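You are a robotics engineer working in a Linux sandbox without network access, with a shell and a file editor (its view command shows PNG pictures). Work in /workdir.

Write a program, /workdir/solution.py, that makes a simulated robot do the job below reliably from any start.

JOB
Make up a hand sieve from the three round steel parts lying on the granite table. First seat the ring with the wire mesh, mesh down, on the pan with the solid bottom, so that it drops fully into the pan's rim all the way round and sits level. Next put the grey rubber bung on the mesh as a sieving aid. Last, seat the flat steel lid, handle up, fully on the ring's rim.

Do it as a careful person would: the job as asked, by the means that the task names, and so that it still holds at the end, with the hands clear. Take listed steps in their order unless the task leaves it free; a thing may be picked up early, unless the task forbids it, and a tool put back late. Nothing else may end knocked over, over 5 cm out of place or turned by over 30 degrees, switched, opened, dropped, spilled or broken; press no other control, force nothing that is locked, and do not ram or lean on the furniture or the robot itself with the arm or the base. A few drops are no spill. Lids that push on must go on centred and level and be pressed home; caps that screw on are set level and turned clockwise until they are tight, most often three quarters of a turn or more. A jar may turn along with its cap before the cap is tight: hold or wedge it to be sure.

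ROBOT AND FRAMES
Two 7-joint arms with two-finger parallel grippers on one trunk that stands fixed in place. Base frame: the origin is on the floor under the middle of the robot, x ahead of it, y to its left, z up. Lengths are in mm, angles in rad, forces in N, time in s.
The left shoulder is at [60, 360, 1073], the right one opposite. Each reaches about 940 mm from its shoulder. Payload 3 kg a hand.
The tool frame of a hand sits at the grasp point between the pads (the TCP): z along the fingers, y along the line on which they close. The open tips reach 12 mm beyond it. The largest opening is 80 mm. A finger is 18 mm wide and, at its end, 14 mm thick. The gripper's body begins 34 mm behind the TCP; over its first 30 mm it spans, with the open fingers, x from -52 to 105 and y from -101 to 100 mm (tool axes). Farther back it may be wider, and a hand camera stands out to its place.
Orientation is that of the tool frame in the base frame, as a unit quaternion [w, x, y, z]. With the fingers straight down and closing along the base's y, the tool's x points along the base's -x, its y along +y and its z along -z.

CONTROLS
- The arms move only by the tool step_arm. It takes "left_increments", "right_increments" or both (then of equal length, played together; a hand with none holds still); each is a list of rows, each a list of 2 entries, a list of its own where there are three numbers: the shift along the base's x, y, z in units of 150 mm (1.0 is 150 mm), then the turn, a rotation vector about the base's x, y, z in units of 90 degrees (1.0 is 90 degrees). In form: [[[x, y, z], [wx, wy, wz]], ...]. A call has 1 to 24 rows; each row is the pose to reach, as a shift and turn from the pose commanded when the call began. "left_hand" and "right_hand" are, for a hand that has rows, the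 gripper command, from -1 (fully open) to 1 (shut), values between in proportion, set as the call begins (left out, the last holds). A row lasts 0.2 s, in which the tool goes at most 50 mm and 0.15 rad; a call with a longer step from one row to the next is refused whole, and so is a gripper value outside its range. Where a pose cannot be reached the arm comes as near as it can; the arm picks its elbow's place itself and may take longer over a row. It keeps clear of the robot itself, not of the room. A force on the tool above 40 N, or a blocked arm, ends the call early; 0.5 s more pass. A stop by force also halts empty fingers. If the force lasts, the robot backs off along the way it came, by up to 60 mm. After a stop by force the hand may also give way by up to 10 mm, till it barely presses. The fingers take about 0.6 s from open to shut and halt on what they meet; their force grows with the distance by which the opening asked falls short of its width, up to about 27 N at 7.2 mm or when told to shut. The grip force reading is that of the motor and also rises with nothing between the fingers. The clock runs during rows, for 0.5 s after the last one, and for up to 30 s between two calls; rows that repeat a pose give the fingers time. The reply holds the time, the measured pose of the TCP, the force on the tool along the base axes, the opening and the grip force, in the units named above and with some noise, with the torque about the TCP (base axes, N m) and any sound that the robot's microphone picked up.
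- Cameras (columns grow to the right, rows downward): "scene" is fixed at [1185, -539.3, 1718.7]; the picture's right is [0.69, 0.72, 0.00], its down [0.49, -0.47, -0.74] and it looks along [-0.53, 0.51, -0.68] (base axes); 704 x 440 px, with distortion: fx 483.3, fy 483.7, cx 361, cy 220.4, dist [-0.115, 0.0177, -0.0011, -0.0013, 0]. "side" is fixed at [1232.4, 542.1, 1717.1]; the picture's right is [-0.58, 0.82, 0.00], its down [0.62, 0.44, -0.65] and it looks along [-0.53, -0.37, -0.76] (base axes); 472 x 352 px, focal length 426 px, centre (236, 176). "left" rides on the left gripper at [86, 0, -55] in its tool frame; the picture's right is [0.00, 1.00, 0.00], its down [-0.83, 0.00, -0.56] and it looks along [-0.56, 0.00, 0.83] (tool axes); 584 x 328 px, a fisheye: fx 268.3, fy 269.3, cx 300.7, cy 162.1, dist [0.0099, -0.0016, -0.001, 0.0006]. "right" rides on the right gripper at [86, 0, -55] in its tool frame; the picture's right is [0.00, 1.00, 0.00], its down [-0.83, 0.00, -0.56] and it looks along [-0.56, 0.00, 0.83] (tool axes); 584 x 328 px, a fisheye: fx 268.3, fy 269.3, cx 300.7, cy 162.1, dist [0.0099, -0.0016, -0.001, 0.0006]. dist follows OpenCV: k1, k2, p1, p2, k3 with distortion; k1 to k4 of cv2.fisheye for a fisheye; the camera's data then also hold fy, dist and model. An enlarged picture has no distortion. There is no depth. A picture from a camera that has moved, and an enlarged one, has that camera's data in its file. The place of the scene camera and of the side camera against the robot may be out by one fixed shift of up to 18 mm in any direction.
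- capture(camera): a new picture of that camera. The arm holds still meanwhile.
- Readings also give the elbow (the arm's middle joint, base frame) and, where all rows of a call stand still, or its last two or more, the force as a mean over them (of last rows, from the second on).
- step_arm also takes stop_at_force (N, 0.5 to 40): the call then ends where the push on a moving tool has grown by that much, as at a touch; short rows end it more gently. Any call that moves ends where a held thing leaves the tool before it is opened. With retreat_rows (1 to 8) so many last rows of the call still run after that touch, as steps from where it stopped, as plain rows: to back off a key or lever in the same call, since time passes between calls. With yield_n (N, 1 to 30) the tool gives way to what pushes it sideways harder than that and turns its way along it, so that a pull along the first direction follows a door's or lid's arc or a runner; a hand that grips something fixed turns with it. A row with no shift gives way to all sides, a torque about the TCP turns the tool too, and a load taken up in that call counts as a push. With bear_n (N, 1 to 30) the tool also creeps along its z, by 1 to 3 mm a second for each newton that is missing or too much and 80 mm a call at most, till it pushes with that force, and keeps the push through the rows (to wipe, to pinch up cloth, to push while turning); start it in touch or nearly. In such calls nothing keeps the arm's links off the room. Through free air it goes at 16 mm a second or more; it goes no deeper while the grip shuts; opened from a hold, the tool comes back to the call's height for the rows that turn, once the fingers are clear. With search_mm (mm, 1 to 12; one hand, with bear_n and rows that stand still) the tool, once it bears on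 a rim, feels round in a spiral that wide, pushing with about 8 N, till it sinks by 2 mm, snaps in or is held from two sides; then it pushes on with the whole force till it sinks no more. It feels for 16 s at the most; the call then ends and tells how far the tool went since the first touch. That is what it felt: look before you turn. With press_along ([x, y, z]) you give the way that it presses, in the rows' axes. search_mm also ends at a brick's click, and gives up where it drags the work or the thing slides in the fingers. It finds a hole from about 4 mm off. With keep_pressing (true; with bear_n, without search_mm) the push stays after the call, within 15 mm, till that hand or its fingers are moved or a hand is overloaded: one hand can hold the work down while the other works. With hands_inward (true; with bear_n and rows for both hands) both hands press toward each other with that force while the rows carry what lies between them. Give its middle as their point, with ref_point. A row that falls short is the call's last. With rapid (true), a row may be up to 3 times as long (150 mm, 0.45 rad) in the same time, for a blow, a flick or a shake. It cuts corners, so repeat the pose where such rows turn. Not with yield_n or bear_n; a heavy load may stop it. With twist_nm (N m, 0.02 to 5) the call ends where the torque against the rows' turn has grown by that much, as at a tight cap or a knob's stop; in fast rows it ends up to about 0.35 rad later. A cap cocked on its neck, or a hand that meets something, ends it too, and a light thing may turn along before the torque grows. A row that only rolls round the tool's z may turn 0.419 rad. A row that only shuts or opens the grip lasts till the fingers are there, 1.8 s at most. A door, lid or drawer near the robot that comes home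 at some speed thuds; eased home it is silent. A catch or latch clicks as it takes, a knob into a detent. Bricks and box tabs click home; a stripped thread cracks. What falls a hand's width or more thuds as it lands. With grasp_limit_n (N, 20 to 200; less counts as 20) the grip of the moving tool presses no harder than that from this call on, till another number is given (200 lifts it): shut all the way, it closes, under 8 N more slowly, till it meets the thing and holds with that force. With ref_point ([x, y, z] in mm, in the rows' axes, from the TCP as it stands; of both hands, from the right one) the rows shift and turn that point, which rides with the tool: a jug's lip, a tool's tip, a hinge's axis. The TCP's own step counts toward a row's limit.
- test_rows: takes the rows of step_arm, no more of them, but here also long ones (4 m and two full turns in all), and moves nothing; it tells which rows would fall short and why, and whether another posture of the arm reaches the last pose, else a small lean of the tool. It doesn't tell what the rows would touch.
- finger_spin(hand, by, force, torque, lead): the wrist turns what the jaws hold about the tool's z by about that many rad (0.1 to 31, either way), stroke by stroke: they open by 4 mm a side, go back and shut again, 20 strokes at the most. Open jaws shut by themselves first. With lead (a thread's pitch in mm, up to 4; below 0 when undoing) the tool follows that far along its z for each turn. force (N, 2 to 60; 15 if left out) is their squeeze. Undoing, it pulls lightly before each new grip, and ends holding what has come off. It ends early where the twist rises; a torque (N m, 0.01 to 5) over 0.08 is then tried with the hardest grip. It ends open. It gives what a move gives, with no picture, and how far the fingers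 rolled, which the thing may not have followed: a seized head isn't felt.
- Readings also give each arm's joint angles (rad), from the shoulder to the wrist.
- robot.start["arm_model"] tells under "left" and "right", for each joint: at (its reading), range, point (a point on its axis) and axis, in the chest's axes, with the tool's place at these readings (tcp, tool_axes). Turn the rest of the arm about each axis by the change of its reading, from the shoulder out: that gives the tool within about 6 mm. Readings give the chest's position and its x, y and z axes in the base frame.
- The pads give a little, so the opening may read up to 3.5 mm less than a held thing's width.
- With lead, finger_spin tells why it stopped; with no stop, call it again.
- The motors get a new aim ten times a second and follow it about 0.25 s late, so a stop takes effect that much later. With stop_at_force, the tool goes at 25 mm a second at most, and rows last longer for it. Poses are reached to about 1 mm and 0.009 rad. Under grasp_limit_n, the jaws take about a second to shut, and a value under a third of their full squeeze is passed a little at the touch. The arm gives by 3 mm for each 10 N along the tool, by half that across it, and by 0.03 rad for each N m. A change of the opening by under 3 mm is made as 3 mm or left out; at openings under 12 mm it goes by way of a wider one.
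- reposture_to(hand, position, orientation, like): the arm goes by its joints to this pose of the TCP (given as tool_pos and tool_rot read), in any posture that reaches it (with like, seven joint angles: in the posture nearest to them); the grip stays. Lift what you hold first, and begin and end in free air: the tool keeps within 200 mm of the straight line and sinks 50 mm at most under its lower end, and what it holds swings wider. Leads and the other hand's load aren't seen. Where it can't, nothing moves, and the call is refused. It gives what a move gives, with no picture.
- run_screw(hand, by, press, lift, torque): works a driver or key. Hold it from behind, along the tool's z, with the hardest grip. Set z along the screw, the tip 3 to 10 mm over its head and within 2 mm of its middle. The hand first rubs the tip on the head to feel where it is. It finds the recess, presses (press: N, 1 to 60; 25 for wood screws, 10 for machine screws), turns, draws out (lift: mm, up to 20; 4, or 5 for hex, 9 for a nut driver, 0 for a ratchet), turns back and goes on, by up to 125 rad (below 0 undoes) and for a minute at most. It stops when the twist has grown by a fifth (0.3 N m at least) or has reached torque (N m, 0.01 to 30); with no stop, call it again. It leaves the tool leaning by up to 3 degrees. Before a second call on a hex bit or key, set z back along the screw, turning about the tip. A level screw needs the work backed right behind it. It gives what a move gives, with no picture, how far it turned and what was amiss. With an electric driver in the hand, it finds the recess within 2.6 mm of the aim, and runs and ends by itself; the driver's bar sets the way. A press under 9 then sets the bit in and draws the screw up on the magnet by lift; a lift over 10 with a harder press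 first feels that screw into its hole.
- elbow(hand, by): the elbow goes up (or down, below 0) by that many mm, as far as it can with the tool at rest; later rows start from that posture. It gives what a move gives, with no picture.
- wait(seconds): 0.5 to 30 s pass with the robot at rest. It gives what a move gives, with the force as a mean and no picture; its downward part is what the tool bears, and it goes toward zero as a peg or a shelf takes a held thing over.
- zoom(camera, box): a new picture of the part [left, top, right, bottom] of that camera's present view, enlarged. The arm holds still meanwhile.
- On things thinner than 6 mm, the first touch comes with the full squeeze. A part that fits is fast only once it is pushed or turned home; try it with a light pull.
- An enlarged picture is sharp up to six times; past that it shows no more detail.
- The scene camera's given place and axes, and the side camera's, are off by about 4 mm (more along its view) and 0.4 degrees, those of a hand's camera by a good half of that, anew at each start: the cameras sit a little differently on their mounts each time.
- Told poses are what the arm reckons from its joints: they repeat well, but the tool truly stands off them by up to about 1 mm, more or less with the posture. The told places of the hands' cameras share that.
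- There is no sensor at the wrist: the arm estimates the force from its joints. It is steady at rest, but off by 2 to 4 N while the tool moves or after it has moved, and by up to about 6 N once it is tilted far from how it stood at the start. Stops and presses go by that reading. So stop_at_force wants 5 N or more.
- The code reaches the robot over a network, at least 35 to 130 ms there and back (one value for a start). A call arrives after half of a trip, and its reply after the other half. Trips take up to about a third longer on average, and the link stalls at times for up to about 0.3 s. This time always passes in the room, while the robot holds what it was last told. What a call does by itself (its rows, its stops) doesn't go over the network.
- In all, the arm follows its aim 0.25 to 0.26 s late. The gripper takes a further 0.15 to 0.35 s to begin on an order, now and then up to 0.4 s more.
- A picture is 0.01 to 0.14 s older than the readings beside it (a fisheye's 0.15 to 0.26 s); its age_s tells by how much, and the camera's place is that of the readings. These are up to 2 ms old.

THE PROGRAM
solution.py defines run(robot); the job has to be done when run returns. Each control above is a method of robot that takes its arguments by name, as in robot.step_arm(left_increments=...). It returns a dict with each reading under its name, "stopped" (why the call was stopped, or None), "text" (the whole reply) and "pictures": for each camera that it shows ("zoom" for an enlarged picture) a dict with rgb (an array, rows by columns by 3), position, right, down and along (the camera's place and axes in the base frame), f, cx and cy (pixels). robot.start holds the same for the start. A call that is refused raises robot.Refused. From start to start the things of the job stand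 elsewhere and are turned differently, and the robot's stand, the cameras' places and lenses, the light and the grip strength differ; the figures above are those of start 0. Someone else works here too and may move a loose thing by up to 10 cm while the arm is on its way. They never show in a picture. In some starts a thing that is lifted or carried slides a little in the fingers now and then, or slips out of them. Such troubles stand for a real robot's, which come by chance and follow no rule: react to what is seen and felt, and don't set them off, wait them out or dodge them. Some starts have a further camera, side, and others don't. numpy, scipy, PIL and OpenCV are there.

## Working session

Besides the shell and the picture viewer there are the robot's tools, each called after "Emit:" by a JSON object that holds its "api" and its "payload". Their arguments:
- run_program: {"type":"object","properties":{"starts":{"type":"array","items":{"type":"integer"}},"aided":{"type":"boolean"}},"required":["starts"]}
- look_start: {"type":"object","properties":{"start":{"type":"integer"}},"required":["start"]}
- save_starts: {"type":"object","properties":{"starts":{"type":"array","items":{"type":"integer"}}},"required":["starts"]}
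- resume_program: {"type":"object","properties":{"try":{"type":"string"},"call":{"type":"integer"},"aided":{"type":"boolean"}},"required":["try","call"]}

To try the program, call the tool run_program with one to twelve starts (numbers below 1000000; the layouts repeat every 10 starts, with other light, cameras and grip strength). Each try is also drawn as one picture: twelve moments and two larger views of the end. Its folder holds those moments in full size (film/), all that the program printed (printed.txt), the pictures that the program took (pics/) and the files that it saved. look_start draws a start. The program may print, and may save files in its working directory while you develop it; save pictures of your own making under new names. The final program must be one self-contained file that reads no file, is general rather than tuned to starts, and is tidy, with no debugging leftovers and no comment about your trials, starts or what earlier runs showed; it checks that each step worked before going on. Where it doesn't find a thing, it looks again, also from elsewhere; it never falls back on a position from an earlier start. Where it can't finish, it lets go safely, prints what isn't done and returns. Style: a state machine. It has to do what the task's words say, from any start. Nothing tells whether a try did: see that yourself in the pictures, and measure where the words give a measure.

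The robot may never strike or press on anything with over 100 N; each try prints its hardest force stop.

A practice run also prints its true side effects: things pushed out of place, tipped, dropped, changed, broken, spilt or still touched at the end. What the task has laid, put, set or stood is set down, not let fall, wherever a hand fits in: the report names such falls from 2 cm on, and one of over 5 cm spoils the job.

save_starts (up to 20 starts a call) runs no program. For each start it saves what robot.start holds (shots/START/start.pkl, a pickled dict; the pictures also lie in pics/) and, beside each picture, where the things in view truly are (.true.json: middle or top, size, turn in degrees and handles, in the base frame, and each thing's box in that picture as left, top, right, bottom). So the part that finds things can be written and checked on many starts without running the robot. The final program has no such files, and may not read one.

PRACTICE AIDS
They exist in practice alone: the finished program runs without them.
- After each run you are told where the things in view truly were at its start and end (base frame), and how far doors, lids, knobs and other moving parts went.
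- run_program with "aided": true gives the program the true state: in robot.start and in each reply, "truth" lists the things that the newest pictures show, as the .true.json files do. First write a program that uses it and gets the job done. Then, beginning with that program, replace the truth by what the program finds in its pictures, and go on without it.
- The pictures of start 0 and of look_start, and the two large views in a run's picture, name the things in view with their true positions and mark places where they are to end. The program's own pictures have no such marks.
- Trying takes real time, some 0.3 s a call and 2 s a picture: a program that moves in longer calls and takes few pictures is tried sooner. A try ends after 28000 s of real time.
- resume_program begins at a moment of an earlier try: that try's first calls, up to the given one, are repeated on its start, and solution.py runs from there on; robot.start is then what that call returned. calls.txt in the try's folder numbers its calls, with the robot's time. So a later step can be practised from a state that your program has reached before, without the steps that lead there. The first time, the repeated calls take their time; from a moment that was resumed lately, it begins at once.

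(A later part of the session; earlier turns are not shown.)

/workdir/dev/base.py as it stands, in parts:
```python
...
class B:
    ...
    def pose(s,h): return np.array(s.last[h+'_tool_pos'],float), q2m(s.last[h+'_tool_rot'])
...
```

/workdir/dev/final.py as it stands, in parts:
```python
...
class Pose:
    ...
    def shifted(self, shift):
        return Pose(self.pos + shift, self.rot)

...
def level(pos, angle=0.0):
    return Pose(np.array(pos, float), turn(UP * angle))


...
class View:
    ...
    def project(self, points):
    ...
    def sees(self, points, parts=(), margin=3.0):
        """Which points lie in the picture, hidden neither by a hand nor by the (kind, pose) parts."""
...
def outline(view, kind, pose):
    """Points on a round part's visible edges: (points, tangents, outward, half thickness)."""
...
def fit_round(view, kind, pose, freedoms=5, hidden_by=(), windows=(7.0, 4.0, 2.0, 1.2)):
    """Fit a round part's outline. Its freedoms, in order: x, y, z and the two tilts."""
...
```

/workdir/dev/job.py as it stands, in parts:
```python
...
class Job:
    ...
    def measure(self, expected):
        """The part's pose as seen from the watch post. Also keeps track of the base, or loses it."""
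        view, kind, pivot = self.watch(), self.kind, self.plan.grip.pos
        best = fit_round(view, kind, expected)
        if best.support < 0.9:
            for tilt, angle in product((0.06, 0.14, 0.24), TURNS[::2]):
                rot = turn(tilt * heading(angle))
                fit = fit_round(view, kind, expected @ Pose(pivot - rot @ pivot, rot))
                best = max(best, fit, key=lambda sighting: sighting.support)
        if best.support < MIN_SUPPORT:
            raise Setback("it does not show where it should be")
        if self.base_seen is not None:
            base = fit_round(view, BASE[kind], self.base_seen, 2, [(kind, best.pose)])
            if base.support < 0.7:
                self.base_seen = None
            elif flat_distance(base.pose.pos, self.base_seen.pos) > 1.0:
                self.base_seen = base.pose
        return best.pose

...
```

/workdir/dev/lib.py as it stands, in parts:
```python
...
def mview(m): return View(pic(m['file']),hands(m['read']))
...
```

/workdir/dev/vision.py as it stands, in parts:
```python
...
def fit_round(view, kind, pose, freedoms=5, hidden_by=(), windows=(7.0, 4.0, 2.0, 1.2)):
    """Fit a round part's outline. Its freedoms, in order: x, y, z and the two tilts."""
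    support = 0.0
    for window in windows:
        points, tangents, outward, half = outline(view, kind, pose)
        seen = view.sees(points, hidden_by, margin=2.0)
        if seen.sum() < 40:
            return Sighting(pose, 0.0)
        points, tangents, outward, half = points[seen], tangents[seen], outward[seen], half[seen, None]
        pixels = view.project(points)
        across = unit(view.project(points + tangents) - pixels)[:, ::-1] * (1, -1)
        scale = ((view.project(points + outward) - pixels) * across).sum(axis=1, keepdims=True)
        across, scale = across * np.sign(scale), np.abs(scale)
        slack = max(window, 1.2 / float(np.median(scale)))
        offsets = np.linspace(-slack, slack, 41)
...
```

```bash
cd /workdir && cat dev/motion.py dev/scene.py
```

```text
# ------------------------------------------------------------------------------------ motion

MAX_STRETCH = 708.0
MAX_ROLL = math.radians(145.0)


def stretch(hand, tool):
    """How far the wrist is from the shoulder with the tool at this pose."""
    to_flange = tool.pos - 207.0 * tool.axis - SHOULDER[hand]
    along = to_flange @ tool.axis
    return math.hypot(along, np.linalg.norm(to_flange - along * tool.axis) - 88.0)


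def wrist_roll(hand, tool):
    """The tool's turn about the vertical, from the middle of what the wrist allows."""
    closing = (tipping(-tool.axis).T @ tool.rot)[:, 1]
    middle = bearing(tool.pos - SHOULDER[hand]) - SIDE[hand] * math.pi / 4
    return wrap(bearing(closing) - math.pi / 2 - middle)


def pulled_in(hand, tool):
    """This pose, drawn toward the shoulder as far as it takes to be within reach."""
    inward = heading(bearing(SHOULDER[hand] - tool.pos))
    for _ in range(4):
        tool = tool.shifted(inward * max(0.0, stretch(hand, tool) - MAX_STRETCH))
    return tool


def attitude(yaw, lean=0.0, sideways=0.0):
    """Fingers down, turned by yaw; then leaning ahead about the closing line, or sideways."""
    return turn(UP * yaw) @ turn([sideways, 0.0, 0.0]) @ turn([0.0, -lean, 0.0]) @ FINGERS_DOWN


def camera_post(camera_pos, yaw, pitch):
    """The tool pose that puts its camera here, looking toward yaw, pitch from straight down."""
    rot = attitude(yaw, pitch - CAMERA_TILT)
    return Pose(camera_pos - rot @ CAMERA_IN_TOOL, rot)


def sweep(hand, start, goal, step, pivot=np.zeros(3), bow=0.0):
    """Poses from start to goal, turning the way the wrist allows and easing in and out.

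    The pivot, a point in the tool frame, goes in a line that bows so far toward the robot.
    """
    yaw = wrist_roll(hand, goal) - wrist_roll(hand, start)
    yaw += wrap(bearing(goal.pos - SHOULDER[hand]) - bearing(start.pos - SHOULDER[hand]))
    rest = turn_vector(start.rot.T @ turn(-UP * yaw) @ goal.rot)
    first, last = start.to_base(pivot), goal.to_base(pivot)
    angle = abs(yaw) + np.linalg.norm(rest)
    length = np.linalg.norm(last - first) + angle * np.linalg.norm(pivot) + 2.0 * bow
    speeds = np.ones(max(1, math.ceil(max(length / step, angle / 0.13))))
    if length > 60.0:
        speeds = np.concatenate([[0.35, 0.7], speeds[1:], [0.7, 0.35]])
    poses = []
    for share in np.cumsum(speeds) / speeds.sum():
        rot = turn(UP * yaw * share) @ start.rot @ turn(rest * share)
        place = first + (last - first) * share - (bow * math.sin(math.pi * share), 0.0, 0.0)
        poses.append(Pose(place - rot @ pivot, rot))
    return poses


class Arms:
    """The robot's controls in terms of absolute poses."""

    ROWS_PER_CALL = 24

    def __init__(self, robot):
        self.robot = robot
        self.reading = robot.start
        self.aim = {hand: self.tool(hand) for hand in HANDS}
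        self.mount_errors = {hand: [] for hand in HANDS}

    def _call(self, control, **arguments):
        try:
            return getattr(self.robot, control)(**arguments)
        except self.robot.Refused as refusal:
            raise Setback(f"{control} was refused: {refusal}") from refusal

    def tool(self, hand):
        w, x, y, z = self.reading[hand + "_tool_rot"]
        return Pose(np.array(self.reading[hand + "_tool_pos"], float),
                    Rotation.from_quat([x, y, z, w]).as_matrix())

    def opening(self, hand):
        return self.reading[hand + "_gripper_width"]

    def route(self, hand, goals, step=35.0, **options):
        """The way from the present aim through the goals, kept within reach."""
        poses, start = [], self.aim[hand]
        for goal in goals:
            poses += sweep(hand, start, goal, step, **options)
            start = goal
        return [pulled_in(hand, pose) for pose in poses]

    def play(self, routes, openings=None, **options):
        """Follow the routes, one for each hand named. Returns why it stopped early, or None."""
        count = max(len(route) for route in routes.values())
        routes = {hand: route + route[-1:] * (count - len(route)) for hand, route in routes.items()}
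        for first in range(0, count, self.ROWS_PER_CALL):
            pieces = {hand: route[first:first + self.ROWS_PER_CALL] for hand, route in routes.items()}
            arguments = dict(options)
            for hand, poses in pieces.items():
                aim = self.aim[hand]
                arguments[hand + "_increments"] = [
                    [((pose.pos - aim.pos) / 150.0).tolist(),
                     (turn_vector(pose.rot @ aim.rot.T) / (math.pi / 2)).tolist()] for pose in poses]
                if openings and hand in openings:
                    arguments[hand + "_hand"] = 1.0 - openings[hand] / 40.0
            self.reading = self._call("step_arm", **arguments)
            stopped = self.reading["stopped"]
            for hand, poses in pieces.items():
                aim, tool = poses[-1], self.tool(hand)
                missed = np.linalg.norm(tool.pos - aim.pos) > 8.0 or angle_between(tool, aim) > 0.06
                self.aim[hand] = tool if self.reading["stopped"] or missed else aim
                if missed and not stopped:
                    stopped = f"the {hand} arm fell short of its goal"
            if stopped:
                return stopped
        return None

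    def follow(self, routes, openings=None):
        """Follow the routes to their ends and come to rest there."""
        stopped = self.play({hand: route + route[-1:] for hand, route in routes.items()}, openings)
        if stopped:
            raise Setback(stopped)

    def move(self, hand, *goals, **options):
        self.follow({hand: self.route(hand, goals, **options)})

    def feel(self, hand, goal, step, force):
        """Creep toward the goal. Returns why it stopped before it, or None."""
        return self.play({hand: sweep(hand, self.aim[hand], goal, step)}, stop_at_force=force)

    def set_fingers(self, hand, opening):
        self.play({hand: [self.aim[hand]] * 4}, {hand: opening})

    def _view(self, hand, picture, calibrate=False):
        """The picture as a View, with the camera put where it truly sits on its mount."""
        view, errors = View(picture, [(self.tool(h), self.opening(h)) for h in HANDS]), self.mount_errors[hand]
        if calibrate:
            errors.append(mount_error(view, self.tool(hand), self.opening(hand)))
        if errors:
            view.camera = view.camera.shifted(view.camera.rot @ max(errors, key=lambda e: e[1])[0])
        return view

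    def look(self, hand):
        picture = self._call("capture", camera=hand)["pictures"][hand]
        return self._view(hand, picture, calibrate=self.opening(hand) > 75.0)

    def enlarge(self, hand, view, middle, radius, half_height):
        """A closer view of an upright cylinder of space, from where the hand took this view."""
        circle = middle + radius * heading(OUTLINE_ANGLES)
        pixels = view.project(np.concatenate([circle - UP * half_height, circle + UP * half_height]))
        low = np.clip(pixels.min(axis=0), 0, view.size - 40)
        high = np.clip(pixels.max(axis=0), low + 40, view.size)
        box = [int(edge) for edge in (*low, *high)]
        return self._view(hand, self._call("zoom", camera=hand, box=box)["pictures"]["zoom"])


# ------------------------------------------------------------------------------------- scene

MESH_TEXTURE = 0.025
MIN_SUPPORT = 0.8
MIN_BUNG_SUPPORT = 0.65
MIN_PATCH_SUPPORT = 0.6


def seat_rise(kind):
    """How far a seated part's origin lies above its base's."""
    return HEIGHT[kind] - SKIRT_DEPTH


def seat_error(kind, pose, base):
    """How a part misses its seat: (offset sideways, widest gap round the rim)."""
    local = base.inverse() @ pose
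    return math.hypot(*local.pos[:2]), local.pos[2] - seat_rise(kind) + WALL_RADIUS * local.tilt


class Scene:
    """What is known of the table: its height, where the parts lie, and the other things."""

    def __init__(self):
        self.parts = {}
        self.clutter = Clutter()
        self.heights = []

    @property
    def table_z(self):
        return float(np.median(self.heights)) if self.heights else NOMINAL_TABLE_Z

    def without(self, *kinds):
        return [(kind, pose) for kind, pose in self.parts.items() if kind not in kinds]

    def map_clutter(self, view):
        self.clutter.add(view, self.without(), self.table_z)

    def rest_heights(self, kind):
        """The heights at which a round part can lie level: on the table, and in its seat."""
        heights = [self.table_z + HEIGHT[kind]]
        if kind != "pan":
            heights.append(self.rest_heights(BASE[kind])[-1] + seat_rise(kind))
        return heights

    def is_seated(self, kind):
        pose = self.parts[kind]
        return pose.tilt < 0.01 and abs(pose.pos[2] - self.rest_heights(kind)[-1]) < 15.0

    def _level_planes(self, kind):
        heights = self.rest_heights(kind)
        if not self.heights:
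            heights = heights[0] + np.arange(-40.0, 41.0, 20.0)
        return [level([700.0, 0.0, height]) for height in heights]

    def _sloping_planes(self, kind):
        """Planes for a part that has come to lie on its base, or to lean on it."""
        if BASE.get(kind) not in self.parts:
            return []
        base = self.parts[BASE[kind]]
        return [Pose(base.pos + UP * (HEIGHT[kind] / math.cos(tilt) + WALL_RADIUS * math.tan(tilt) + rise),
                     tipping(UP + math.tan(tilt) * heading(angle)))
                for tilt, angle, rise in product((0.12, 0.3, 0.48, 0.66), TURNS[::2], (-15.0, 5.0))]

    def _could_be(self, kind, view, pose, hidden_by):
        """Whether a circle seen there can be this part: by its look, and by how it would rest."""
        others = self.without(kind, "bung")
        clear = lowest(kind, pose) - self.table_z
        on_another = any(flat_distance(pose.pos, other.pos) < 2.1 * RADIUS[kind] for _, other in others)
        if self.heights and (clear < -18.0 or clear > 18.0 and not on_another) or pose.tilt > 0.9:
            return False
        if any(body_distance(name, other, pose.pos - 5.0 * pose.axis) < -8.0 for name, other in others):
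            return False
        texture = floor_texture(view, pose, hidden_by)
        if texture is None:
            return kind in self.parts and flat_distance(pose.pos, self.parts[kind].pos) < 15.0
        return (texture > MESH_TEXTURE) == (kind == "ring")

    def find_round(self, kind, views):
        """Look for the pan, the ring or the lid. Returns the view that shows it best, or None."""
        hidden_by = [part for part in self.without(kind, "bung") if part[0] != BASE.get(kind)]
        known = [self.parts[kind]] if kind in self.parts else []
        for planes, count in (self._level_planes(kind), 6), (self._sloping_planes(kind), 2):
            found = []
            for view in views:
                for seed in known + circle_candidates(view, kind, planes, count)[:30]:
                    fit = fit_round(view, kind, seed, 3 if kind == "pan" else 5, hidden_by)
                    if fit.support >= MIN_SUPPORT and self._could_be(kind, view, fit.pose, hidden_by):
                        distance = np.linalg.norm(fit.pose.pos - view.camera.pos)
                        found.append((fit.support - distance / 2000.0, fit.pose, view))
            if found:
                _, pose, view = max(found, key=lambda item: item[0])
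                self.record(kind, find_handle(view, pose).pose if kind == "lid" else pose)
                return view
        return None

    def record(self, kind, pose):
        """Note a round part's measured pose, made exact where it plainly lies level."""
        resting = [height for height in self.rest_heights(kind) if abs(height - pose.pos[2]) < 15.0]
        if pose.tilt < 0.03 and (resting or not self.heights):
            self.heights.append(self.table_z + pose.pos[2] - (resting or self.rest_heights(kind))[0])
            height = min(self.rest_heights(kind), key=lambda rest: abs(rest - pose.pos[2]))
            pose = level(pose.pos, bearing(pose.rot[:, 0]) if kind == "lid" else 0.0).at_height(height)
        self.parts[kind] = pose
        if kind == "ring" and self.is_seated("ring"):
            self.parts["pan"] = pose.shifted(-UP * seat_rise("ring"))

    def bung_places(self, middle, radius):
        """The points within this radius on which the bung could rest: on the table or the lid."""
        places = disc(middle * (1, 1, 0) + UP * self.table_z, radius, 3.0)
        places = places[np.abs(places[:, 0] - self.parts["pan"].pos[0]) < 250.0]
        for kind, pose in self.without("bung"):
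            distance = np.linalg.norm((places - pose.pos)[:, :2], axis=1)
            if kind == "lid":
                places[distance < RADIUS[kind], 2] = pose.pos[2]
            else:
                places = places[distance > RADIUS[kind] + 8.0]
        return places
```

```bash
cd /workdir && cat dev/plan.py; cat dev/spy.py dev/devtail.py dev/build.sh dev/lg.sh dev/pics.py
```

```text
# ---------------------------------------------------------------------------------- planning

TURNS = np.radians(np.arange(0.0, 360.0, 15.0))
LEANS = np.linspace(-0.6, 0.6, 9)
OPENING = {"ring": 36.0, "bung": 48.0, "lid": 26.0}
LOOK_RISE = {"ring": 90.0, "bung": 80.0, "lid": 110.0}
CARRY_RISE = {"ring": SKIRT_DEPTH + 22.0, "bung": MESH_DEPTH + 20.0, "lid": SKIRT_DEPTH + 22.0}
RING_GRIP_DEPTH = 20.0


@dataclass(frozen=True)
class Plan:
    """Which hand takes a part: the tool's pose on the part, where it takes it and sets it down."""
    hand: str
    grip: Pose
    pick: Pose
    drop: Pose


def watch_post(hand, base):
    """Where a hand's camera watches the base from its own side."""
    angle = SIDE[hand] * math.radians(118.0)
    place = base.pos * (1, 1, 0) + 290.0 * heading(angle) + UP * 1250.0
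    return camera_post(place, angle + math.pi, math.radians(50.0))


def crowding(hand, tool, base):
    """How far a hand at this pose intrudes on the other hand's watch post."""
    wrist = tool.pos - 200.0 * tool.axis
    return max(0.0, 240.0 - flat_distance(wrist, watch_post(OTHER[hand], base).pos))


def hand_points(opening):
    """Points all over the hand's surface, in the tool frame."""
    points = []
    for low, high in hand_boxes(opening):
        ticks = [np.linspace(a, b, 2 + int((b - a) / 16.0)) for a, b in zip(low, high)]
        grid = np.stack(np.meshgrid(*ticks), axis=-1).reshape(-1, 3)
        points.append(grid[np.any((grid == low) | (grid == high), axis=1)])
    return np.concatenate(points)


def fingertip_depth(rot, opening):
    """How far the fingers' lowest corner lies under the TCP."""
    return np.abs(rot[2]) @ (9.0, opening / 2 + 14.0, FINGERTIP)


def picks(kind, pose):
    """The ways to take a part, as (cost, tool pose)."""
    if kind == "ring":
        for angle, flip in product(TURNS, (-1, 1)):
            place = WALL_RADIUS * heading(angle) - RING_GRIP_DEPTH * UP
            yield 0.0, pose @ Pose(place, attitude(angle + flip * math.pi / 2))
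    elif kind == "lid":
        # Pads that hold the handle's corner, bar and leg together, keep the lid from drooping.
        for flip, corner, lean in product((-1, 1), (-1, 1), LEANS):
            rot = attitude(flip * math.pi / 2, lean)
            place = np.array([HANDLE_OFFSET, corner * (HANDLE_HALF_LENGTH - 5.0), HANDLE_RISE - 3.0])
            place += rot[:, 2] * (fingertip_depth(rot, OPENING[kind]) - place[2]) / rot[2, 2]
            yield 12.0 * abs(lean), pose @ Pose(place, rot)
    else:
        standing = pose.tilt < math.pi / 4
        yaws = TURNS if standing else bearing(pose.axis) + np.array([0.0, math.pi])
        for yaw, lean, sideways in product(yaws, LEANS, (-0.24, -0.12, 0.0, 0.12, 0.24)):
            rot = attitude(yaw, lean, sideways)
            tool = Pose(pose.pos + (UP * 5.0 if standing else 0.0) - 6.0 * rot[:, 2], rot)
            floor = lowest(kind, pose) + 3.0 + fingertip_depth(rot, OPENING[kind])
            yield 3.0 * abs(lean) + 12.0 * abs(sideways), tool.at_height(max(tool.pos[2], floor))


def drops(kind, hand, grip, base):
    """The ways to set a part down on its base with this grip, as (cost, tool pose)."""
    if kind != "bung":
        for angle in TURNS:
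            yield 0.0, level(base.pos + UP * seat_rise(kind), angle) @ grip
        return
    inward = heading(bearing(SHOULDER[hand] - base.pos))
    for yaw, lean in product(TURNS[::2], LEANS[2:-2]):
        bung = Pose(np.zeros(3), attitude(yaw, lean)) @ grip.inverse()
        bung = Pose(base.pos - UP * (MESH_DEPTH + lowest(kind, Pose(np.zeros(3), bung.rot))), bung.rot)
        cost, tool = 3.0 * min(bung.tilt, math.pi / 2 - bung.tilt), bung @ grip
        for offset, short in product((0.0, 25.0, 45.0, 60.0), (0.0, 6.0, 12.0)):
            yield cost + offset / 40.0 + short / 4.0, tool.shifted(offset * inward + short * UP)


def cheapest(options, extra_cost, count=1):
    """The few best of the (cost, option) pairs, once the dearer extra cost is added to each."""
    best = []
    for cost, option in sorted(options, key=lambda pair: pair[0]):
        if cost >= (best[-1][0] if len(best) == count else math.inf):
            break
        best = sorted(best + [(cost + extra_cost(option), option)], key=lambda pair: pair[0])[:count]
    return [pair for pair in best if pair[0] < math.inf]


class Planner:
    """Chooses how to handle one part, by reach, by room, and by what has failed before."""

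    def __init__(self, scene, kind, failed):
        self.scene, self.kind, self.failed = scene, kind, failed
        self.points = hand_points(OPENING[kind])

    @property
    def base(self):
        return self.scene.parts[BASE[self.kind]]

    def _arm_cost(self, hand, tool, rise, before):
        """The cost of a pose to the arm, which comes from before and has to rise above it."""
        reach = max(stretch(hand, tool), stretch(hand, tool.shifted(UP * rise)))
        if reach > MAX_STRETCH or abs(roll := wrist_roll(hand, tool)) > MAX_ROLL:
            return math.inf
        tried = sum(np.linalg.norm(tool.pos - pose.pos) < 30.0 and angle_between(tool, pose) < 0.3
                    for pose in self.failed)
        return (max(0.0, reach - 680.0) / 12.0 + 2.0 * max(0.0, abs(roll) - 1.9) + 4.0 * tried
                + 0.4 * abs(roll - wrist_roll(hand, before)))

    def _clutter_cost(self, points):
        return 1.5 * (max(0.0, 25.0 - self.scene.clutter.distance(points).min()) / 10.0) ** 2

    def _room_cost(self, tool, worked_on, ignored):
        """The cost of what stands close to the hand. It may come near the part worked on."""
        points, body = tool.to_base(self.points), self.points[:, 2] < -34.0
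        cost = self._clutter_cost(points)
        rooms = [(points[body, 2].min() - self.scene.table_z, 20.0)]
        for kind, pose in self.scene.without(*ignored):
            tested = points[body] if kind == self.kind else points
            rooms.append((body_distance(kind, pose, tested, hollow=True).min(),
                          8.0 if kind in worked_on else 25.0))
        for room, wanted in rooms:
            cost += 6.0 * max(0.0, 1.0 - room / wanted) ** 2 if room > 0.25 * wanted else math.inf
        return cost

    def best_drop(self, hand, grip, before):
        """The best (cost, tool pose) for setting the part down, or None."""
        options = [(cost + self._arm_cost(hand, tool, CARRY_RISE[self.kind], before), tool)
                   for cost, tool in drops(self.kind, hand, grip, self.base)]
        best = cheapest(options, lambda tool: crowding(hand, tool, self.base) / 30.0 + self._room_cost(
            tool, ("ring", "pan"), (self.kind, "bung")))
        return best[0] if best else None

    def best_plan(self, aims):
        pose, plans = self.scene.parts[self.kind], []
        ways = list(picks(self.kind, pose))
        for hand in HANDS:
            options = [(cost + self._arm_cost(hand, tool, 30.0, aims[hand]), tool) for cost, tool in ways]
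            for cost, pick in cheapest(options, lambda tool: self._room_cost(tool, (self.kind,), ()),
                                       count=4 if self.kind == "bung" else 24):
                grip = pose.inverse() @ pick
                if drop := self.best_drop(hand, grip, pick):
                    crossing = max(0.0, SIDE[hand] * (self.base.pos[1] - pose.pos[1])) / 50.0
                    plans.append((cost + drop[0] + crossing, Plan(hand, grip, pick, drop[1])))
        if not plans:
            raise Setback(f"no hand has the reach and the room to take the {self.kind} to its place")
        return min(plans, key=lambda pair: pair[0])[1]

    def carrying_route(self, arms, plan, goal):
        """The way for the hand and its load, bowed clear of the things behind the parts."""
        load = plan.grip.inverse()
        edge = load.to_base(RADIUS[self.kind] * heading(TURNS) + UP * span(self.kind)[0])
        points = np.concatenate([self.points, edge])
        routes = {bow: arms.route(plan.hand, [goal], 25.0, pivot=load.pos, bow=bow)
                  for bow in (0.0, 15.0, 30.0, 45.0, 60.0)}
        return routes[min(routes, key=lambda bow: bow / 60.0 + max(
            self._clutter_cost(pose.to_base(points)) for pose in routes[bow][len(routes[bow]) // 6:]))]


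# ---- development only
import json as _json, sys as _sys, time as _time
class Spy:
    def __init__(s,robot):
        s.r=robot; s.start=robot.start; s.Refused=robot.Refused; s.log=open('log.txt','w',buffering=1); s.meta=[]; s.truth={}; s.tag=''; s.last=robot.start; s.n=0
        s.upd(robot.start)
    def upd(s,r):
        for t in r.get('truth') or []: s.truth[t['name']]=t
    def note(s,*a): print(*a,file=s.log)
    def __getattr__(s,name):
        f=getattr(s.r,name)
        def call(**kw):
            try: r=f(**kw)
            except Exception as e:
                s.note('REFUSED',name,e); raise
            s.upd(r); s.n+=1
            if name=='step_arm':
                s.last=r
                for h in ('left','right'):
                    if h+'_increments' in kw:
                        snd=[l for l in r['text'].split('\n') if 'sound' in l or 'heard' in l]
                        s.note(f"#{s.n} t{r['time_s']} {h} n{len(kw[h+'_increments'])} {r[h+'_tool_pos']} {r[h+'_tool_rot']} F{r[h+'_ft_force']} w{r[h+'_gripper_width']} g{r[h+'_gripper_force']} q{r[h+'_joint angles'][3]},{r[h+'_joint angles'][6]}",(r['stopped'] or '')[:110],*snd)
            if name in('capture','zoom'):
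                fr=_sys._getframe(1); st=[]
                while fr: st.append(fr.f_code.co_name); fr=fr.f_back
                tt={t['name']:t for t in r.get('truth') or [] if t['name'] in('test sieve','receiver pan','rubber bung','sieve lid')}
                s.meta.append(dict(n=s.n,kind=name,cam=kw['camera'],tag=s.tag,stack=st[:6],truth=tt,read={k:v for k,v in s.last.items() if k.startswith(('left_','right_'))}))
                _json.dump(s.meta,open('meta.json','w'))
                s.note(f"#{s.n} {name} {kw['camera']} pic{len(s.meta)-1} {s.tag}",' '.join(f"{k.split()[-1]}{[int(x) for x in t['centre']]}t{t['tilt']}" for k,t in tt.items()))
            return r
        return call

# ---- development wrapper
def _fmt(p):
    a=p.axis; return f"({p.pos[0]:.1f},{p.pos[1]:.1f},{p.pos[2]:.1f}|{math.degrees(a[0]):.1f},{math.degrees(a[1]):.1f})"
def run(robot):
    import traceback,pickle
    spy=Spy(robot); job=Job(spy)
    def wrap_state(name):
        f=getattr(job,name)
        def g():
            spy.tag=f'{job.kind}.{name}'; spy.note('==',spy.tag)
            try: r=f()
            except Setback as e:
                spy.note('SETBACK',e)
                if spy.aided: spy.tag='setback'; spy.capture(camera='scene')
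                raise
            if name in('survey','approach','sight','verify'): spy.note('   scene',f'z{job.scene.table_z:.1f}',*[k+_fmt(p) for k,p in job.scene.parts.items()])
            if name=='approach' and job.plan: spy.note('   plan',job.plan.hand,_fmt(job.plan.pick),_fmt(job.plan.drop),f'roll{math.degrees(wrist_roll(job.plan.hand,job.plan.pick)):.0f},{math.degrees(wrist_roll(job.plan.hand,job.plan.drop)):.0f}')
            return r
        setattr(job,name,g)
    spy.aided='truth' in robot.start
    for s in State:
        if s is not State.END: wrap_state(s.value)
    m=job.measure
    def meas(e):
        p=m(e); b=job.base_seen
        spy.note('   measured',_fmt(p),'expected',_fmt(e),'base',b and _fmt(b),b and 'off%.1f gap%.1f'%seat_error(job.kind,p,b)); return p
    job.measure=meas
    global bung_candidates
    bc=bung_candidates
    def bc2(view,places,lying=False,hidden_by=(),count=4):
        r=bc(view,places,lying,hidden_by,count); spy.note('   bung','zoom' if view.fisheye is None else 'plain','lying' if lying else 'up',*[f'{s.support:.2f}{s.pose.pos.round(0).astype(int).tolist()}' for s in r[:3]]); return r
    bung_candidates=bc2
    global patch_on_mesh,mount_error
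    pm,me=patch_on_mesh,mount_error
    def pm2(v,r):
        s=pm(v,r); spy.note(f'   patch {s.support:.2f}',s.pose.pos.round()); return s
    def me2(*a):
        r=me(*a); spy.note('   mount',r[0].round(1),f'{r[1]:.2f}'); return r
    patch_on_mesh,mount_error=pm2,me2
    try: job.run()
    except Exception: traceback.print_exc(); spy.note(traceback.format_exc())
    bung_candidates=bc; patch_on_mesh,mount_error=pm,me
#!/bin/sh
cd /workdir/dev
python3 - "$1" <<'P'
import sys
src='\n\n\n'.join(open(f+'.py').read().strip('\n') for f in ('head','vision','motion','scene','plan','job'))+'\n'
open('final.py','w').write(src)
if sys.argv[1]=='dev': src+=open('spy.py').read()+open('devtail.py').read()
open('../solution.py','w').write(src); compile(src,'s','exec'); print(len(src.split('\n')),'lines')
P
#!/bin/sh
# compact log view
sed -E 's/ \[-?[0-9.]+, -?[0-9.]+, -?[0-9.]+, -?[0-9.]+\] F/ F/; s/, /,/g; s/ g[0-9.]+ q[-0-9.,]+//' "$@"
# pics.py out.png cols width run:idx,idx ... 
import sys,os,glob; sys.path.insert(0,'/workdir/dev')
from load import *
out='/workdir/v/'+sys.argv[1]; cols=int(sys.argv[2]); W=int(sys.argv[3])
if os.path.exists(out): os.remove(out)
ims=[]
for a in sys.argv[4:]:
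    r,ix=a.split(':'); M=load(glob.glob(f'/workdir/runs/{int(r):03d}_*')[0])
    for i in ix.split(','):
        m=M[int(i)]; im=cv2.imread(m['file']); h=int(im.shape[0]*W/im.shape[1]); im=cv2.resize(im,(W,h),interpolation=cv2.INTER_AREA if W<im.shape[1] else cv2.INTER_CUBIC)
        cv2.putText(im,f"{r}:{i} {m['tag']}",(3,14),0,0.45,(0,255,255),1); ims.append(im)
rows=[]
for k in range(0,len(ims),cols):
    row=ims[k:k+cols]; H=max(i.shape[0] for i in row); row=[cv2.copyMakeBorder(i,0,H-i.shape[0],0,0,0) for i in row]
    while len(row)<cols: row.append(np.zeros_like(row[0]))
    rows.append(np.hstack(row))
cv2.imwrite(out,np.vstack(rows))
```

```bash
cd /workdir && cat dev/load.py dev/lib.py dev/cal.py; sh dev/lg.sh runs/011_start6/log.txt | head -70
```

```text
import json,glob,cv2,numpy as np
def pic(f):
    p=json.load(open(f[:-4]+'.json'))
    for k in ('position','right','down','along','dist'):
        if k in p: p[k]=np.array(p[k],float)
    p['rgb']=cv2.imread(f)[:,:,::-1].copy(); return p
def load(d):
    meta=json.load(open(d+'/meta.json')); fs=[f for f in sorted(glob.glob(d+'/pics/*.png')) if not f.split('/')[-1].startswith('000_')]
    assert len(fs)==len(meta),(d,len(fs),len(meta))
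    for m,f in zip(meta,fs): m['file']=f
    return meta
import sys,pickle,time,os; sys.path.insert(0,'/workdir/dev')
from load import *
for _f in ('head','vision','motion','scene','plan','job'):
    if os.path.exists(f'/workdir/dev/{_f}.py'): exec(compile(open(f'/workdir/dev/{_f}.py').read(),_f,'exec'))
def hands(r):
    out=[]
    for h in HANDS:
        w,x,y,z=r[h+'_tool_rot']; out.append((Pose(np.array(r[h+'_tool_pos'],float),Rotation.from_quat([x,y,z,w]).as_matrix()),r[h+'_gripper_width']))
    return out
def mview(m): return View(pic(m['file']),hands(m['read']))
def startviews(s):
    d=pickle.load(open(f'/workdir/shots/{s}/start.pkl','rb')); th={}
    for f in glob.glob(f'/workdir/shots/{s%10}/pics/*.true.json')+glob.glob(f'/workdir/shots/{s}/pics/*.true.json'):
        for t in json.load(open(f))['things']: th[t['name']]=t
    return [View(d['pictures'][h],hands(d)) for h in HANDS],th
NAME={'ring':'test sieve','pan':'receiver pan','lid':'sieve lid','bung':'rubber bung'}
def truepose(th,k):
    c=np.array(th[NAME[k]]['centre'])
    if k=='bung': return level(c)
    if k=='lid': return level(c+UP*-4,bearing(np.array(th[NAME[k]]['handles'][0])-c))
    return level(c+UP*30)
def draw(view,kind,pose,img,col=(0,255,0),z=1):
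    pts,t,o,h=outline(view,kind,pose)
    for u in np.vstack([view.project(pts+o*h[:,None])]): cv2.circle(img,tuple(int(round(x)) for x in ((u+.5)*z-.5)),1 if z>1 else 0,col,-1)
from lib import *
def tpose(t,k):
    c=np.array(t[NAME[k]]['centre']); return level(c+UP*(-4 if k=='lid' else 30))
def collect(runs):
    D=[]
    for r in runs:
        d=glob.glob(f'/workdir/runs/{r:03d}_*')[0]; M=load(d); s=int(d.split('start')[1]); dl={}
        for m in M:
            if m['cam'] not in HANDS: continue
            v=mview(m); h=HANDS.index(m['cam'])
            if m['cam'] not in dl and m['kind']=='capture': dl[m['cam']]=mount_error(v,*v.hands[h])[0]
            if m['cam'] not in dl: continue
            v.camera=v.camera.shifted(v.camera.rot@dl[m['cam']])
            P={k:tpose(m['truth'],k) for k in ('pan','ring','lid') if NAME[k] in m['truth'] and m['truth'][NAME[k]]['tilt']<2}
            for k,p in P.items():
                hid=[(q,x) for q,x in P.items() if q!=k and x.pos[2]>p.pos[2]]
                pts=outline(v,k,p)[0][:144]
                if v.sees(pts,hid).mean()>0.7 and unit(p.pos-v.camera.pos)@v.camera.axis>0.7: D.append((r,m['tag'],m['kind'],k,v,p,hid))
            if len(D)>400: break
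    return D
def report(D,verbose=False):
    G={}
    for r,tag,kind,k,v,p,hid in D:
        f=fit_round(v,k,p,5,hid)
        if f.support<0.7: continue
        ray=p.pos-v.camera.pos; e=f.pose.pos-p.pos
        G.setdefault((k,kind,int(np.linalg.norm(ray)>280)),[]).append((e@unit(ray),np.linalg.norm(ray),*(e@v.camera.rot),f.support,math.degrees(f.pose.tilt),math.degrees(f.pose.axis@unit(ray*(1,1,0)))))
    for key in sorted(G):
        a=np.array(G[key]); print(key,len(a),'along %.1f sd %.1f range %.0f cam(%.1f %.1f %.1f) sup %.2f/%.2f tilt %.2f away %.2f'%(a[:,0].mean(),a[:,0].std(),*a[:,1:6].mean(0),a[:,5].min(),*a[:,6:].mean(0)))
if __name__=='__main__': report(collect([int(x) for x in sys.argv[1:]]))
== ring.survey
#1 t2.0 left n7 [599.6,230.4,1186.8] F[2.4,1.0,0.2] w79.9 
#1 t2.0 right n7 [599.8,-230.2,1186.5] F[0.8,-1.8,-1.2] w79.9 
#2 capture left pic0 ring.survey sieve[740,274,900]t0 bung[847,-120,883]t0 lid[739,-317,886]t0 pan[758,41,900]t0
   mount [ 1.  -0.2  0.3] 0.95
#3 capture right pic1 ring.survey sieve[740,274,900]t0 bung[847,-120,883]t0 lid[739,-317,886]t0 pan[758,41,900]t0
   mount [-1.2  0.7  3.4] 0.95
   bung plain up 0.65[849,-126,882] 0.60[1006,168,882] 0.53[1006,262,882]
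   bung plain up 0.65[849,-122,882] 0.54[943,-247,882] 0.52[980,-248,882]
#4 zoom right pic2 ring.survey sieve[740,274,900]t0 bung[847,-120,883]t0 lid[739,-317,886]t0 pan[758,41,900]t0
   bung zoom up 0.65[848,-120,882]
   bung zoom lying 0.40[848,-119,879]
   scene z868.8 ring(740.6,272.7,928.0|0.0,0.0) pan(758.8,42.5,928.4|0.0,0.0) lid(737.8,-318.4,880.8|0.0,0.0) bung(847.5,-120.0,881.8|0.0,0.0)
== ring.approach
#5 t9.1 left n17 [715.2,368.2,997.6] F[1.6,2.0,0.0] w36.2 
#5 t9.1 right n17 [668.8,-126.8,1220.9] F[-0.8,-1.6,1.0] w36.5 
#6 capture left pic3 ring.approach sieve[740,274,900]t0 bung[847,-120,883]t0 lid[739,-317,886]t0 pan[758,41,900]t0
   scene z869.3 ring(740.2,273.2,929.3|0.0,0.0) pan(758.8,42.5,928.4|0.0,0.0) lid(737.8,-318.4,880.8|0.0,0.0) bung(847.5,-120.0,881.8|0.0,0.0)
   plan left (714.5,368.9,909.3|0.0,0.0) (758.8,141.5,960.4|0.0,0.0) roll59,62
== ring.grasp
#7 t10.9 left n3 [714.0,369.1,954.5] F[1.5,1.1,0.6] w36.2 
#8 t13.1 left n8 [714.6,369.3,915.5] F[0.9,1.2,1.6] w36.2 
#9 t14.7 left n5 [714.6,369.4,909.1] F[0.8,0.3,0.7] w36.2 
#10 t16.7 left n4 [714.7,369.4,909.2] F[0.8,0.9,1.9] w3.8 
#11 t19.2 left n10 [714.7,369.1,990.5] F[1.8,0.7,-4.3] w4.0 
== ring.sight
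#12 t20.7 left n4 [731.8,363.9,990.2] F[0.8,1.0,-3.6] w4.0 
#13 capture right pic4 ring.sight sieve[735,266,980]t1 bung[847,-120,883]t0 lid[739,-317,886]t0 pan[758,41,900]t0
#14 zoom right pic5 ring.sight sieve[736,266,980]t1 bung[847,-120,883]t0 lid[739,-317,886]t0 pan[758,41,900]t0
#15 t24.4 left n14 [760.3,140.0,991.6] F[-0.4,1.7,-2.5] w4.0 
   scene z868.8 ring(731.5,264.8,1010.4|0.0,0.0) pan(759.7,40.8,928.8|0.0,0.0) lid(737.8,-318.4,880.8|0.0,0.0) bung(847.5,-120.0,881.8|0.0,0.0)
== ring.align
#16 zoom right pic6 ring.align sieve[764,42,982]t0 bung[847,-120,883]t0 lid[739,-317,886]t0 pan[758,41,900]t0
   measured (764.1,41.4,1011.8|0.6,0.2) expected (759.7,40.8,1010.8|0.0,0.0) base (758.8,39.8,930.4|0.0,0.0) off5.5 gap30.3
#17 t25.7 left n3 [754.4,138.8,975.1] F[1.6,2.4,-2.8] w4.0 
== ring.align
#18 zoom right pic7 ring.align sieve[758,41,965]t1 bung[847,-120,883]t0 lid[739,-317,886]t0 pan[758,41,900]t0
   measured (758.8,39.8,996.0|-0.2,-0.2) expected (758.8,39.8,995.4|0.0,0.0) base None None
#19 t26.8 left n2 [754.5,138.5,990.6] F[1.5,1.8,-3.8] w4.0 
== ring.sight
#20 t30.3 left n14 [728.1,362.1,991.1] F[1.3,1.2,-1.5] w4.0 
#21 capture right pic8 ring.sight sieve[732,264,981]t0 bung[847,-120,883]t0 lid[739,-317,886]t0 pan[758,41,900]t0
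#22 zoom right pic9 ring.sight sieve[732,264,981]t0 bung[847,-120,883]t0 lid[739,-317,886]t0 pan[758,41,900]t0
#23 t33.8 left n13 [760.3,139.9,990.5] F[1.9,0.7,-3.6] w4.0 
   scene z868.4 ring(732.4,263.2,1012.4|0.3,-0.1) pan(759.7,40.6,928.4|0.0,0.0) lid(737.8,-318.4,880.8|0.0,0.0) bung(847.5,-120.0,881.8|0.0,0.0)
== ring.align
#24 zoom right pic10 ring.align sieve[764,42,981]t0 bung[847,-120,883]t0 lid[739,-317,886]t0 pan[758,41,900]t0
   measured (764.7,41.0,1011.3|0.5,-0.0) expected (764.1,41.1,1012.0|0.3,-0.1) base (758.7,39.6,930.5|0.0,0.1) off6.1 gap29.6
#25 t35.1 left n3 [753.7,138.8,974.2] F[0.8,1.1,-2.5] w4.0 
== ring.align
#26 zoom right pic11 ring.align sieve[758,40,965]t0 bung[847,-120,883]t0 lid[739,-317,886]t0 pan[758,41,900]t0
   measured (758.0,39.6,995.6|-0.0,0.0) expected (758.8,39.6,995.5|0.0,0.1) base None None
#27 t36.2 left n2 [754.5,138.6,990.8] F[1.6,0.1,-4.1] w4.0 
== ring.sight
#28 t39.6 left n14 [728.3,362.6,990.6] F[1.6,-0.7,-2.5] w4.0 
#29 capture right pic12 ring.sight sieve[732,264,981]t0 bung[847,-120,883]t0 lid[739,-317,886]t0 pan[758,41,900]t0
#30 zoom right pic13 ring.sight sieve[732,264,981]t0 bung[847,-120,883]t0 lid[739,-317,886]t0 pan[758,41,900]t0
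#31 t43.1 left n13 [760.0,140.2,989.7] F[1.0,0.4,-2.4] w4.0 
   scene z868.0 ring(732.4,262.9,1011.3|0.4,-0.0) pan(759.7,40.8,928.0|0.0,0.0) lid(737.8,-318.4,880.8|0.0,0.0) bung(847.5,-120.0,881.8|0.0,0.0)
== ring.align
#32 zoom right pic14 ring.align sieve[763,42,980]t0 bung[847,-120,883]t0 lid[739,-317,886]t0 pan[758,41,900]t0
   measured (764.2,41.3,1010.8|0.3,0.1) expected (764.0,41.2,1010.9|0.4,-0.0) base (758.8,39.6,930.5|0.0,0.0) off5.6 gap28.7
#33 t44.4 left n3 [754.8,139.2,975.0] F[2.3,0.9,-3.0] w4.0 
== ring.align
#34 zoom right pic15 ring.align sieve[758,41,965]t0 bung[847,-120,883]t0 lid[739,-317,886]t0 pan[758,41,900]t0
   measured (758.9,39.8,996.5|0.3,0.1) expected (758.9,39.7,995.5|0.0,0.0) base (758.8,39.6,930.5|0.0,0.0) off0.2 gap14.5
== ring.seat
#35 t45.5 left n2 [754.8,138.7,971.8] F[1.7,0.5,-3.2] w4.0 
#36 t48.4 left n11 [754.6,138.9,961.3] F[2.4,-0.5,-2.3] w3.8 stopped in row 11 (left hand): the force on the tool changed by as much as was asked; the commanded pose now l
#37 zoom right pic16 ring.seat sieve[758,41,952]t0 bung[847,-120,883]t0 lid[739,-317,886]t0 pan[758,41,900]t0
```

```bash
cd /workdir && cat > dev/load.py <<'E'
import json,glob,cv2,numpy as np
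def pic(f):
    p=json.load(open(f[:-4]+'.json'))
    for k in ('position','right','down','along','dist'):
        if k in p: p[k]=np.array(p[k],float)
    p['rgb']=cv2.imread(f)[:,:,::-1].copy(); return p
def rundir(r):
    r=str(r)
    if 's' in r:
        a,b=r.split('s'); return glob.glob(f'/workdir/runs/{int(a):03d}_start{b}')[0]
    return sorted(glob.glob(f'/workdir/runs/{int(r):03d}_*'))[0]
def load(d):
    if '/' not in str(d): d=rundir(d)
    meta=json.load(open(d+'/meta.json')); fs=[f for f in sorted(glob.glob(d+'/pics/*.png')) if not f.split('/')[-1].startswith('000_')]
    assert len(fs)==len(meta),(d,len(fs),len(meta))
    for m,f in zip(meta,fs): m['file']=f
    return meta
E
sed -i "s#M=load(glob.glob(f'/workdir/runs/{int(r):03d}_\*')\[0\])#M=load(r)#" dev/pics.py
sh dev/lg.sh runs/011_start6/log.txt | sed -n 70,110p
cat > dev/t8.py <<'E'
from lib import *
M=load('11s6')
ims=[]
for i,rz in (6,1011.8),(7,996),(16,982):
    m=M[i]; v=mview(m); v.camera=v.camera.shifted(v.camera.rot@np.array([-1.2,.7,3.4]))
    ring=fit_round(v,'ring',level([760,40,rz])).pose
    base=level([758.8,39.8,930.4])
    pts=outline(v,'pan',base)[0]; seen=v.sees(pts,[('ring',ring)],margin=2.)
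    f=fit_round(v,'pan',base,2,[('ring',ring)])
    print(i,seen.sum(),seen[:144].sum(),f.support,f.pose.pos,v.size)
    im=v.rgb[:,:,::-1].astype(np.uint8).copy()
    for u,s in zip(v.project(pts),seen): cv2.circle(im,tuple(int(round(x)) for x in u),1,(0,255,0) if s else (0,0,255),-1)
    ims.append(cv2.resize(im,(640,int(640*im.shape[0]/im.shape[1]))))
h=max(i.shape[0] for i in ims)
cv2.imwrite('/workdir/v/d1.png',np.hstack([cv2.copyMakeBorder(i,0,h-i.shape[0],0,0,0) for i in ims]))
E
cd dev && python3 t8.py
```

```text
#37 zoom right pic16 ring.seat sieve[758,41,952]t0 bung[847,-120,883]t0 lid[739,-317,886]t0 pan[758,41,900]t0
   measured (759.0,39.9,982.5|0.3,0.3) expected (759.1,40.6,983.6|0.2,0.4) base None None
#38 t49.7 left n3 [754.6,139.0,979.2] F[1.6,0.5,-2.9] w4.0 
== ring.align
#39 zoom right pic17 ring.align sieve[758,41,969]t0 bung[847,-120,883]t0 lid[739,-317,886]t0 pan[758,41,900]t0
   measured (758.9,40.0,1000.2|0.1,0.1) expected (759.0,39.9,1000.5|0.3,0.3) base None None
#40 t50.8 left n2 [754.3,138.6,989.7] F[1.2,0.9,-3.9] w4.0 
== ring.sight
#41 t54.2 left n14 [728.0,362.0,989.9] F[1.7,1.1,-3.7] w4.0 
#42 capture right pic18 ring.sight sieve[732,264,979]t1 bung[847,-120,883]t0 lid[739,-317,886]t0 pan[758,41,900]t0
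#43 zoom right pic19 ring.sight sieve[732,264,979]t1 bung[847,-120,883]t0 lid[739,-317,886]t0 pan[758,41,900]t0
#44 t57.6 left n13 [760.1,139.7,989.7] F[0.9,1.8,-2.6] w4.0 
   scene z867.9 ring(732.4,263.2,1010.4|0.5,-0.2) pan(759.8,40.8,927.9|0.0,0.0) lid(737.8,-318.4,880.8|0.0,0.0) bung(847.5,-120.0,881.8|0.0,0.0)
== ring.align
#45 zoom right pic20 ring.align sieve[763,42,979]t1 bung[847,-120,883]t0 lid[739,-317,886]t0 pan[758,41,900]t0
   measured (764.1,40.6,1009.6|0.3,-0.5) expected (764.3,40.9,1010.3|0.5,-0.2) base (758.8,39.7,930.5|0.0,0.0) off5.3 gap28.1
#46 t58.9 left n3 [755.0,138.3,975.0] F[0.6,0.4,-2.2] w4.0 
== ring.align
#47 zoom right pic21 ring.align sieve[758,40,965]t0 bung[847,-120,883]t0 lid[739,-317,886]t0 pan[758,41,900]t0
   measured (759.2,39.6,996.2|0.1,0.2) expected (758.8,39.7,995.5|0.0,0.0) base None None
#48 t60.0 left n2 [753.9,138.9,989.3] F[0.5,1.2,-3.3] w4.0 
== ring.sight
#49 t63.4 left n14 [727.8,362.3,989.5] F[0.5,-0.4,-3.6] w4.0 
#50 capture right pic22 ring.sight sieve[732,264,978]t1 bung[847,-120,883]t0 lid[739,-317,886]t0 pan[758,41,900]t0
#51 zoom right pic23 ring.sight sieve[732,264,978]t1 bung[847,-120,883]t0 lid[739,-317,886]t0 pan[758,41,900]t0
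#52 t66.9 left n13 [760.3,139.4,989.5] F[0.5,0.6,-4.5] w4.0 
   scene z867.7 ring(732.5,263.2,1010.2|0.4,-0.4) pan(759.8,40.9,927.7|0.0,0.0) lid(737.8,-318.4,880.8|0.0,0.0) bung(847.5,-120.0,881.8|0.0,0.0)
== ring.align
#53 zoom right pic24 ring.align sieve[763,41,979]t1 bung[847,-120,883]t0 lid[739,-317,886]t0 pan[758,41,900]t0
   measured (764.3,40.5,1010.1|0.3,-0.3) expected (764.4,40.5,1010.1|0.4,-0.4) base (758.7,39.6,930.4|0.0,0.0) off5.6 gap28.4
#54 t68.2 left n3 [754.4,138.6,974.2] F[0.4,1.5,-3.7] w4.0 
== ring.recover
#55 t69.4 left n3 [754.5,138.3,989.5] F[2.0,0.4,-4.2] w4.0 
#56 t72.9 left n15 [714.6,368.7,989.5] F[1.1,1.4,-3.9] w4.0 
#57 t78.5 left n24 [714.4,369.0,909.4] F[2.5,1.0,-0.1] w3.8 stopped in row 24 (left hand): the force on the tool changed by as much as was asked; the commanded pose now l
#58 t80.3 left n4 [714.9,367.9,909.8] F[2.3,0.9,1.1] w35.8 
#59 t81.9 left n5 [714.6,368.0,969.0] F[2.3,2.4,-0.7] w35.8 
== ring.survey
#60 t86.1 left n18 [600.1,228.9,1186.9] F[2.6,0.9,-0.6] w79.9 
#60 t86.1 right n18 [600.7,-229.7,1186.0] F[0.6,-1.7,0.1] w79.6 
#61 capture left pic25 ring.survey sieve[743,275,900]t0 bung[847,-120,883]t0 lid[739,-317,886]t0 pan[758,41,900]t0
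6 95 56 1.0 [758.48384575  40.25149538 930.4       ] [584 584]
7 39 0 0.0 [758.8  39.8 930.4] [584 584]
16 39 0 0.0 [758.8  39.8 930.4] [584 584]
```

View /workdir/v/d1.png

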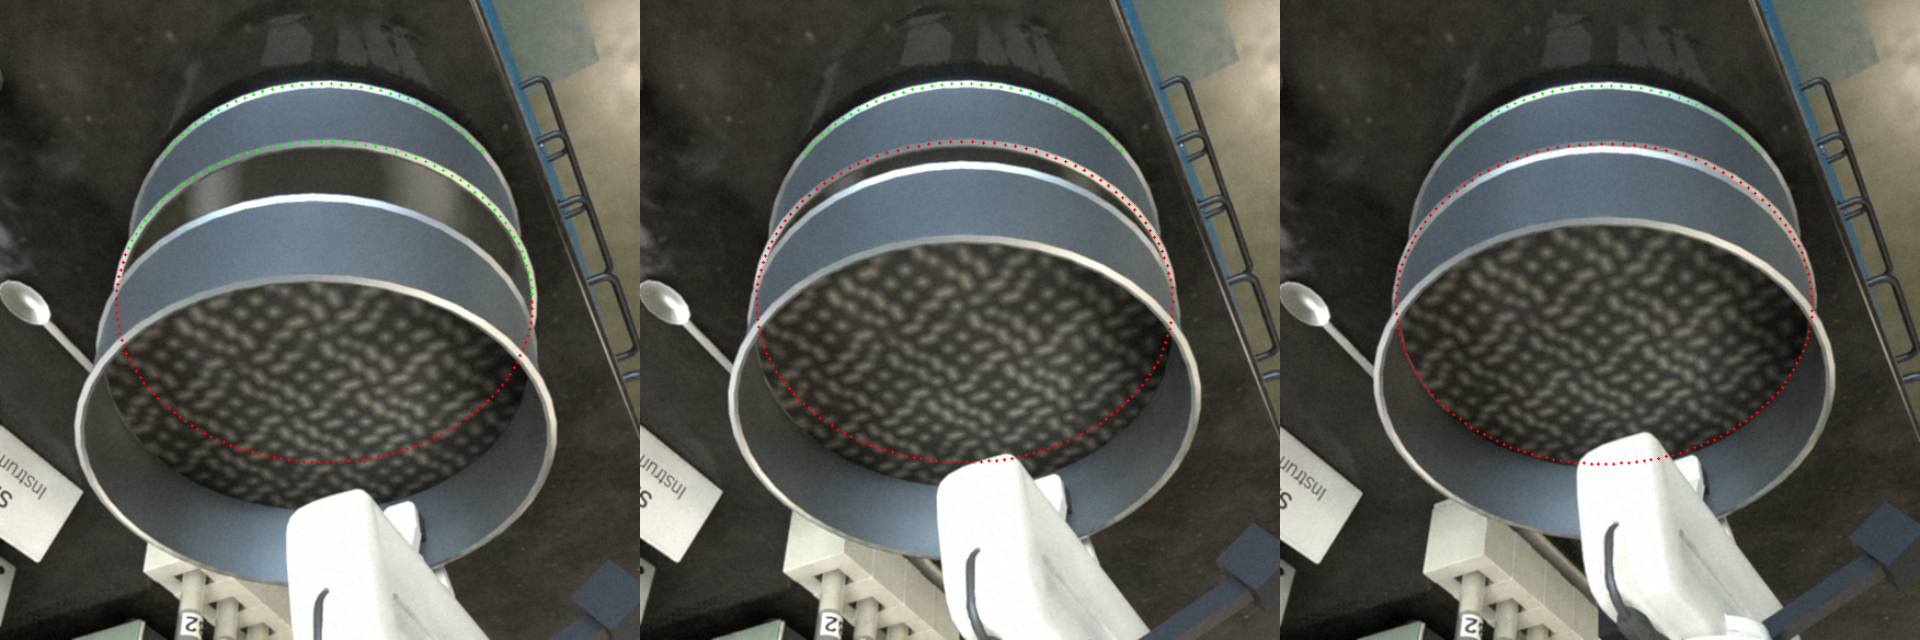

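```bash
cd /workdir && python3 - <<'E'
import re
p='dev/vision.py'; s=open(p).read()
s=s.replace("if seen.sum() < 40:","if seen.sum() < 10 + 6 * freedoms:")
open(p,'w').write(s)
p='dev/job.py'; s=open(p).read()
s=s.replace("self.base_seen.pos) > 1.0:","self.base_seen.pos) > 1.5:")
open(p,'w').write(s)
E
sh dev/build.sh dev
```

```text
1388 lines
```

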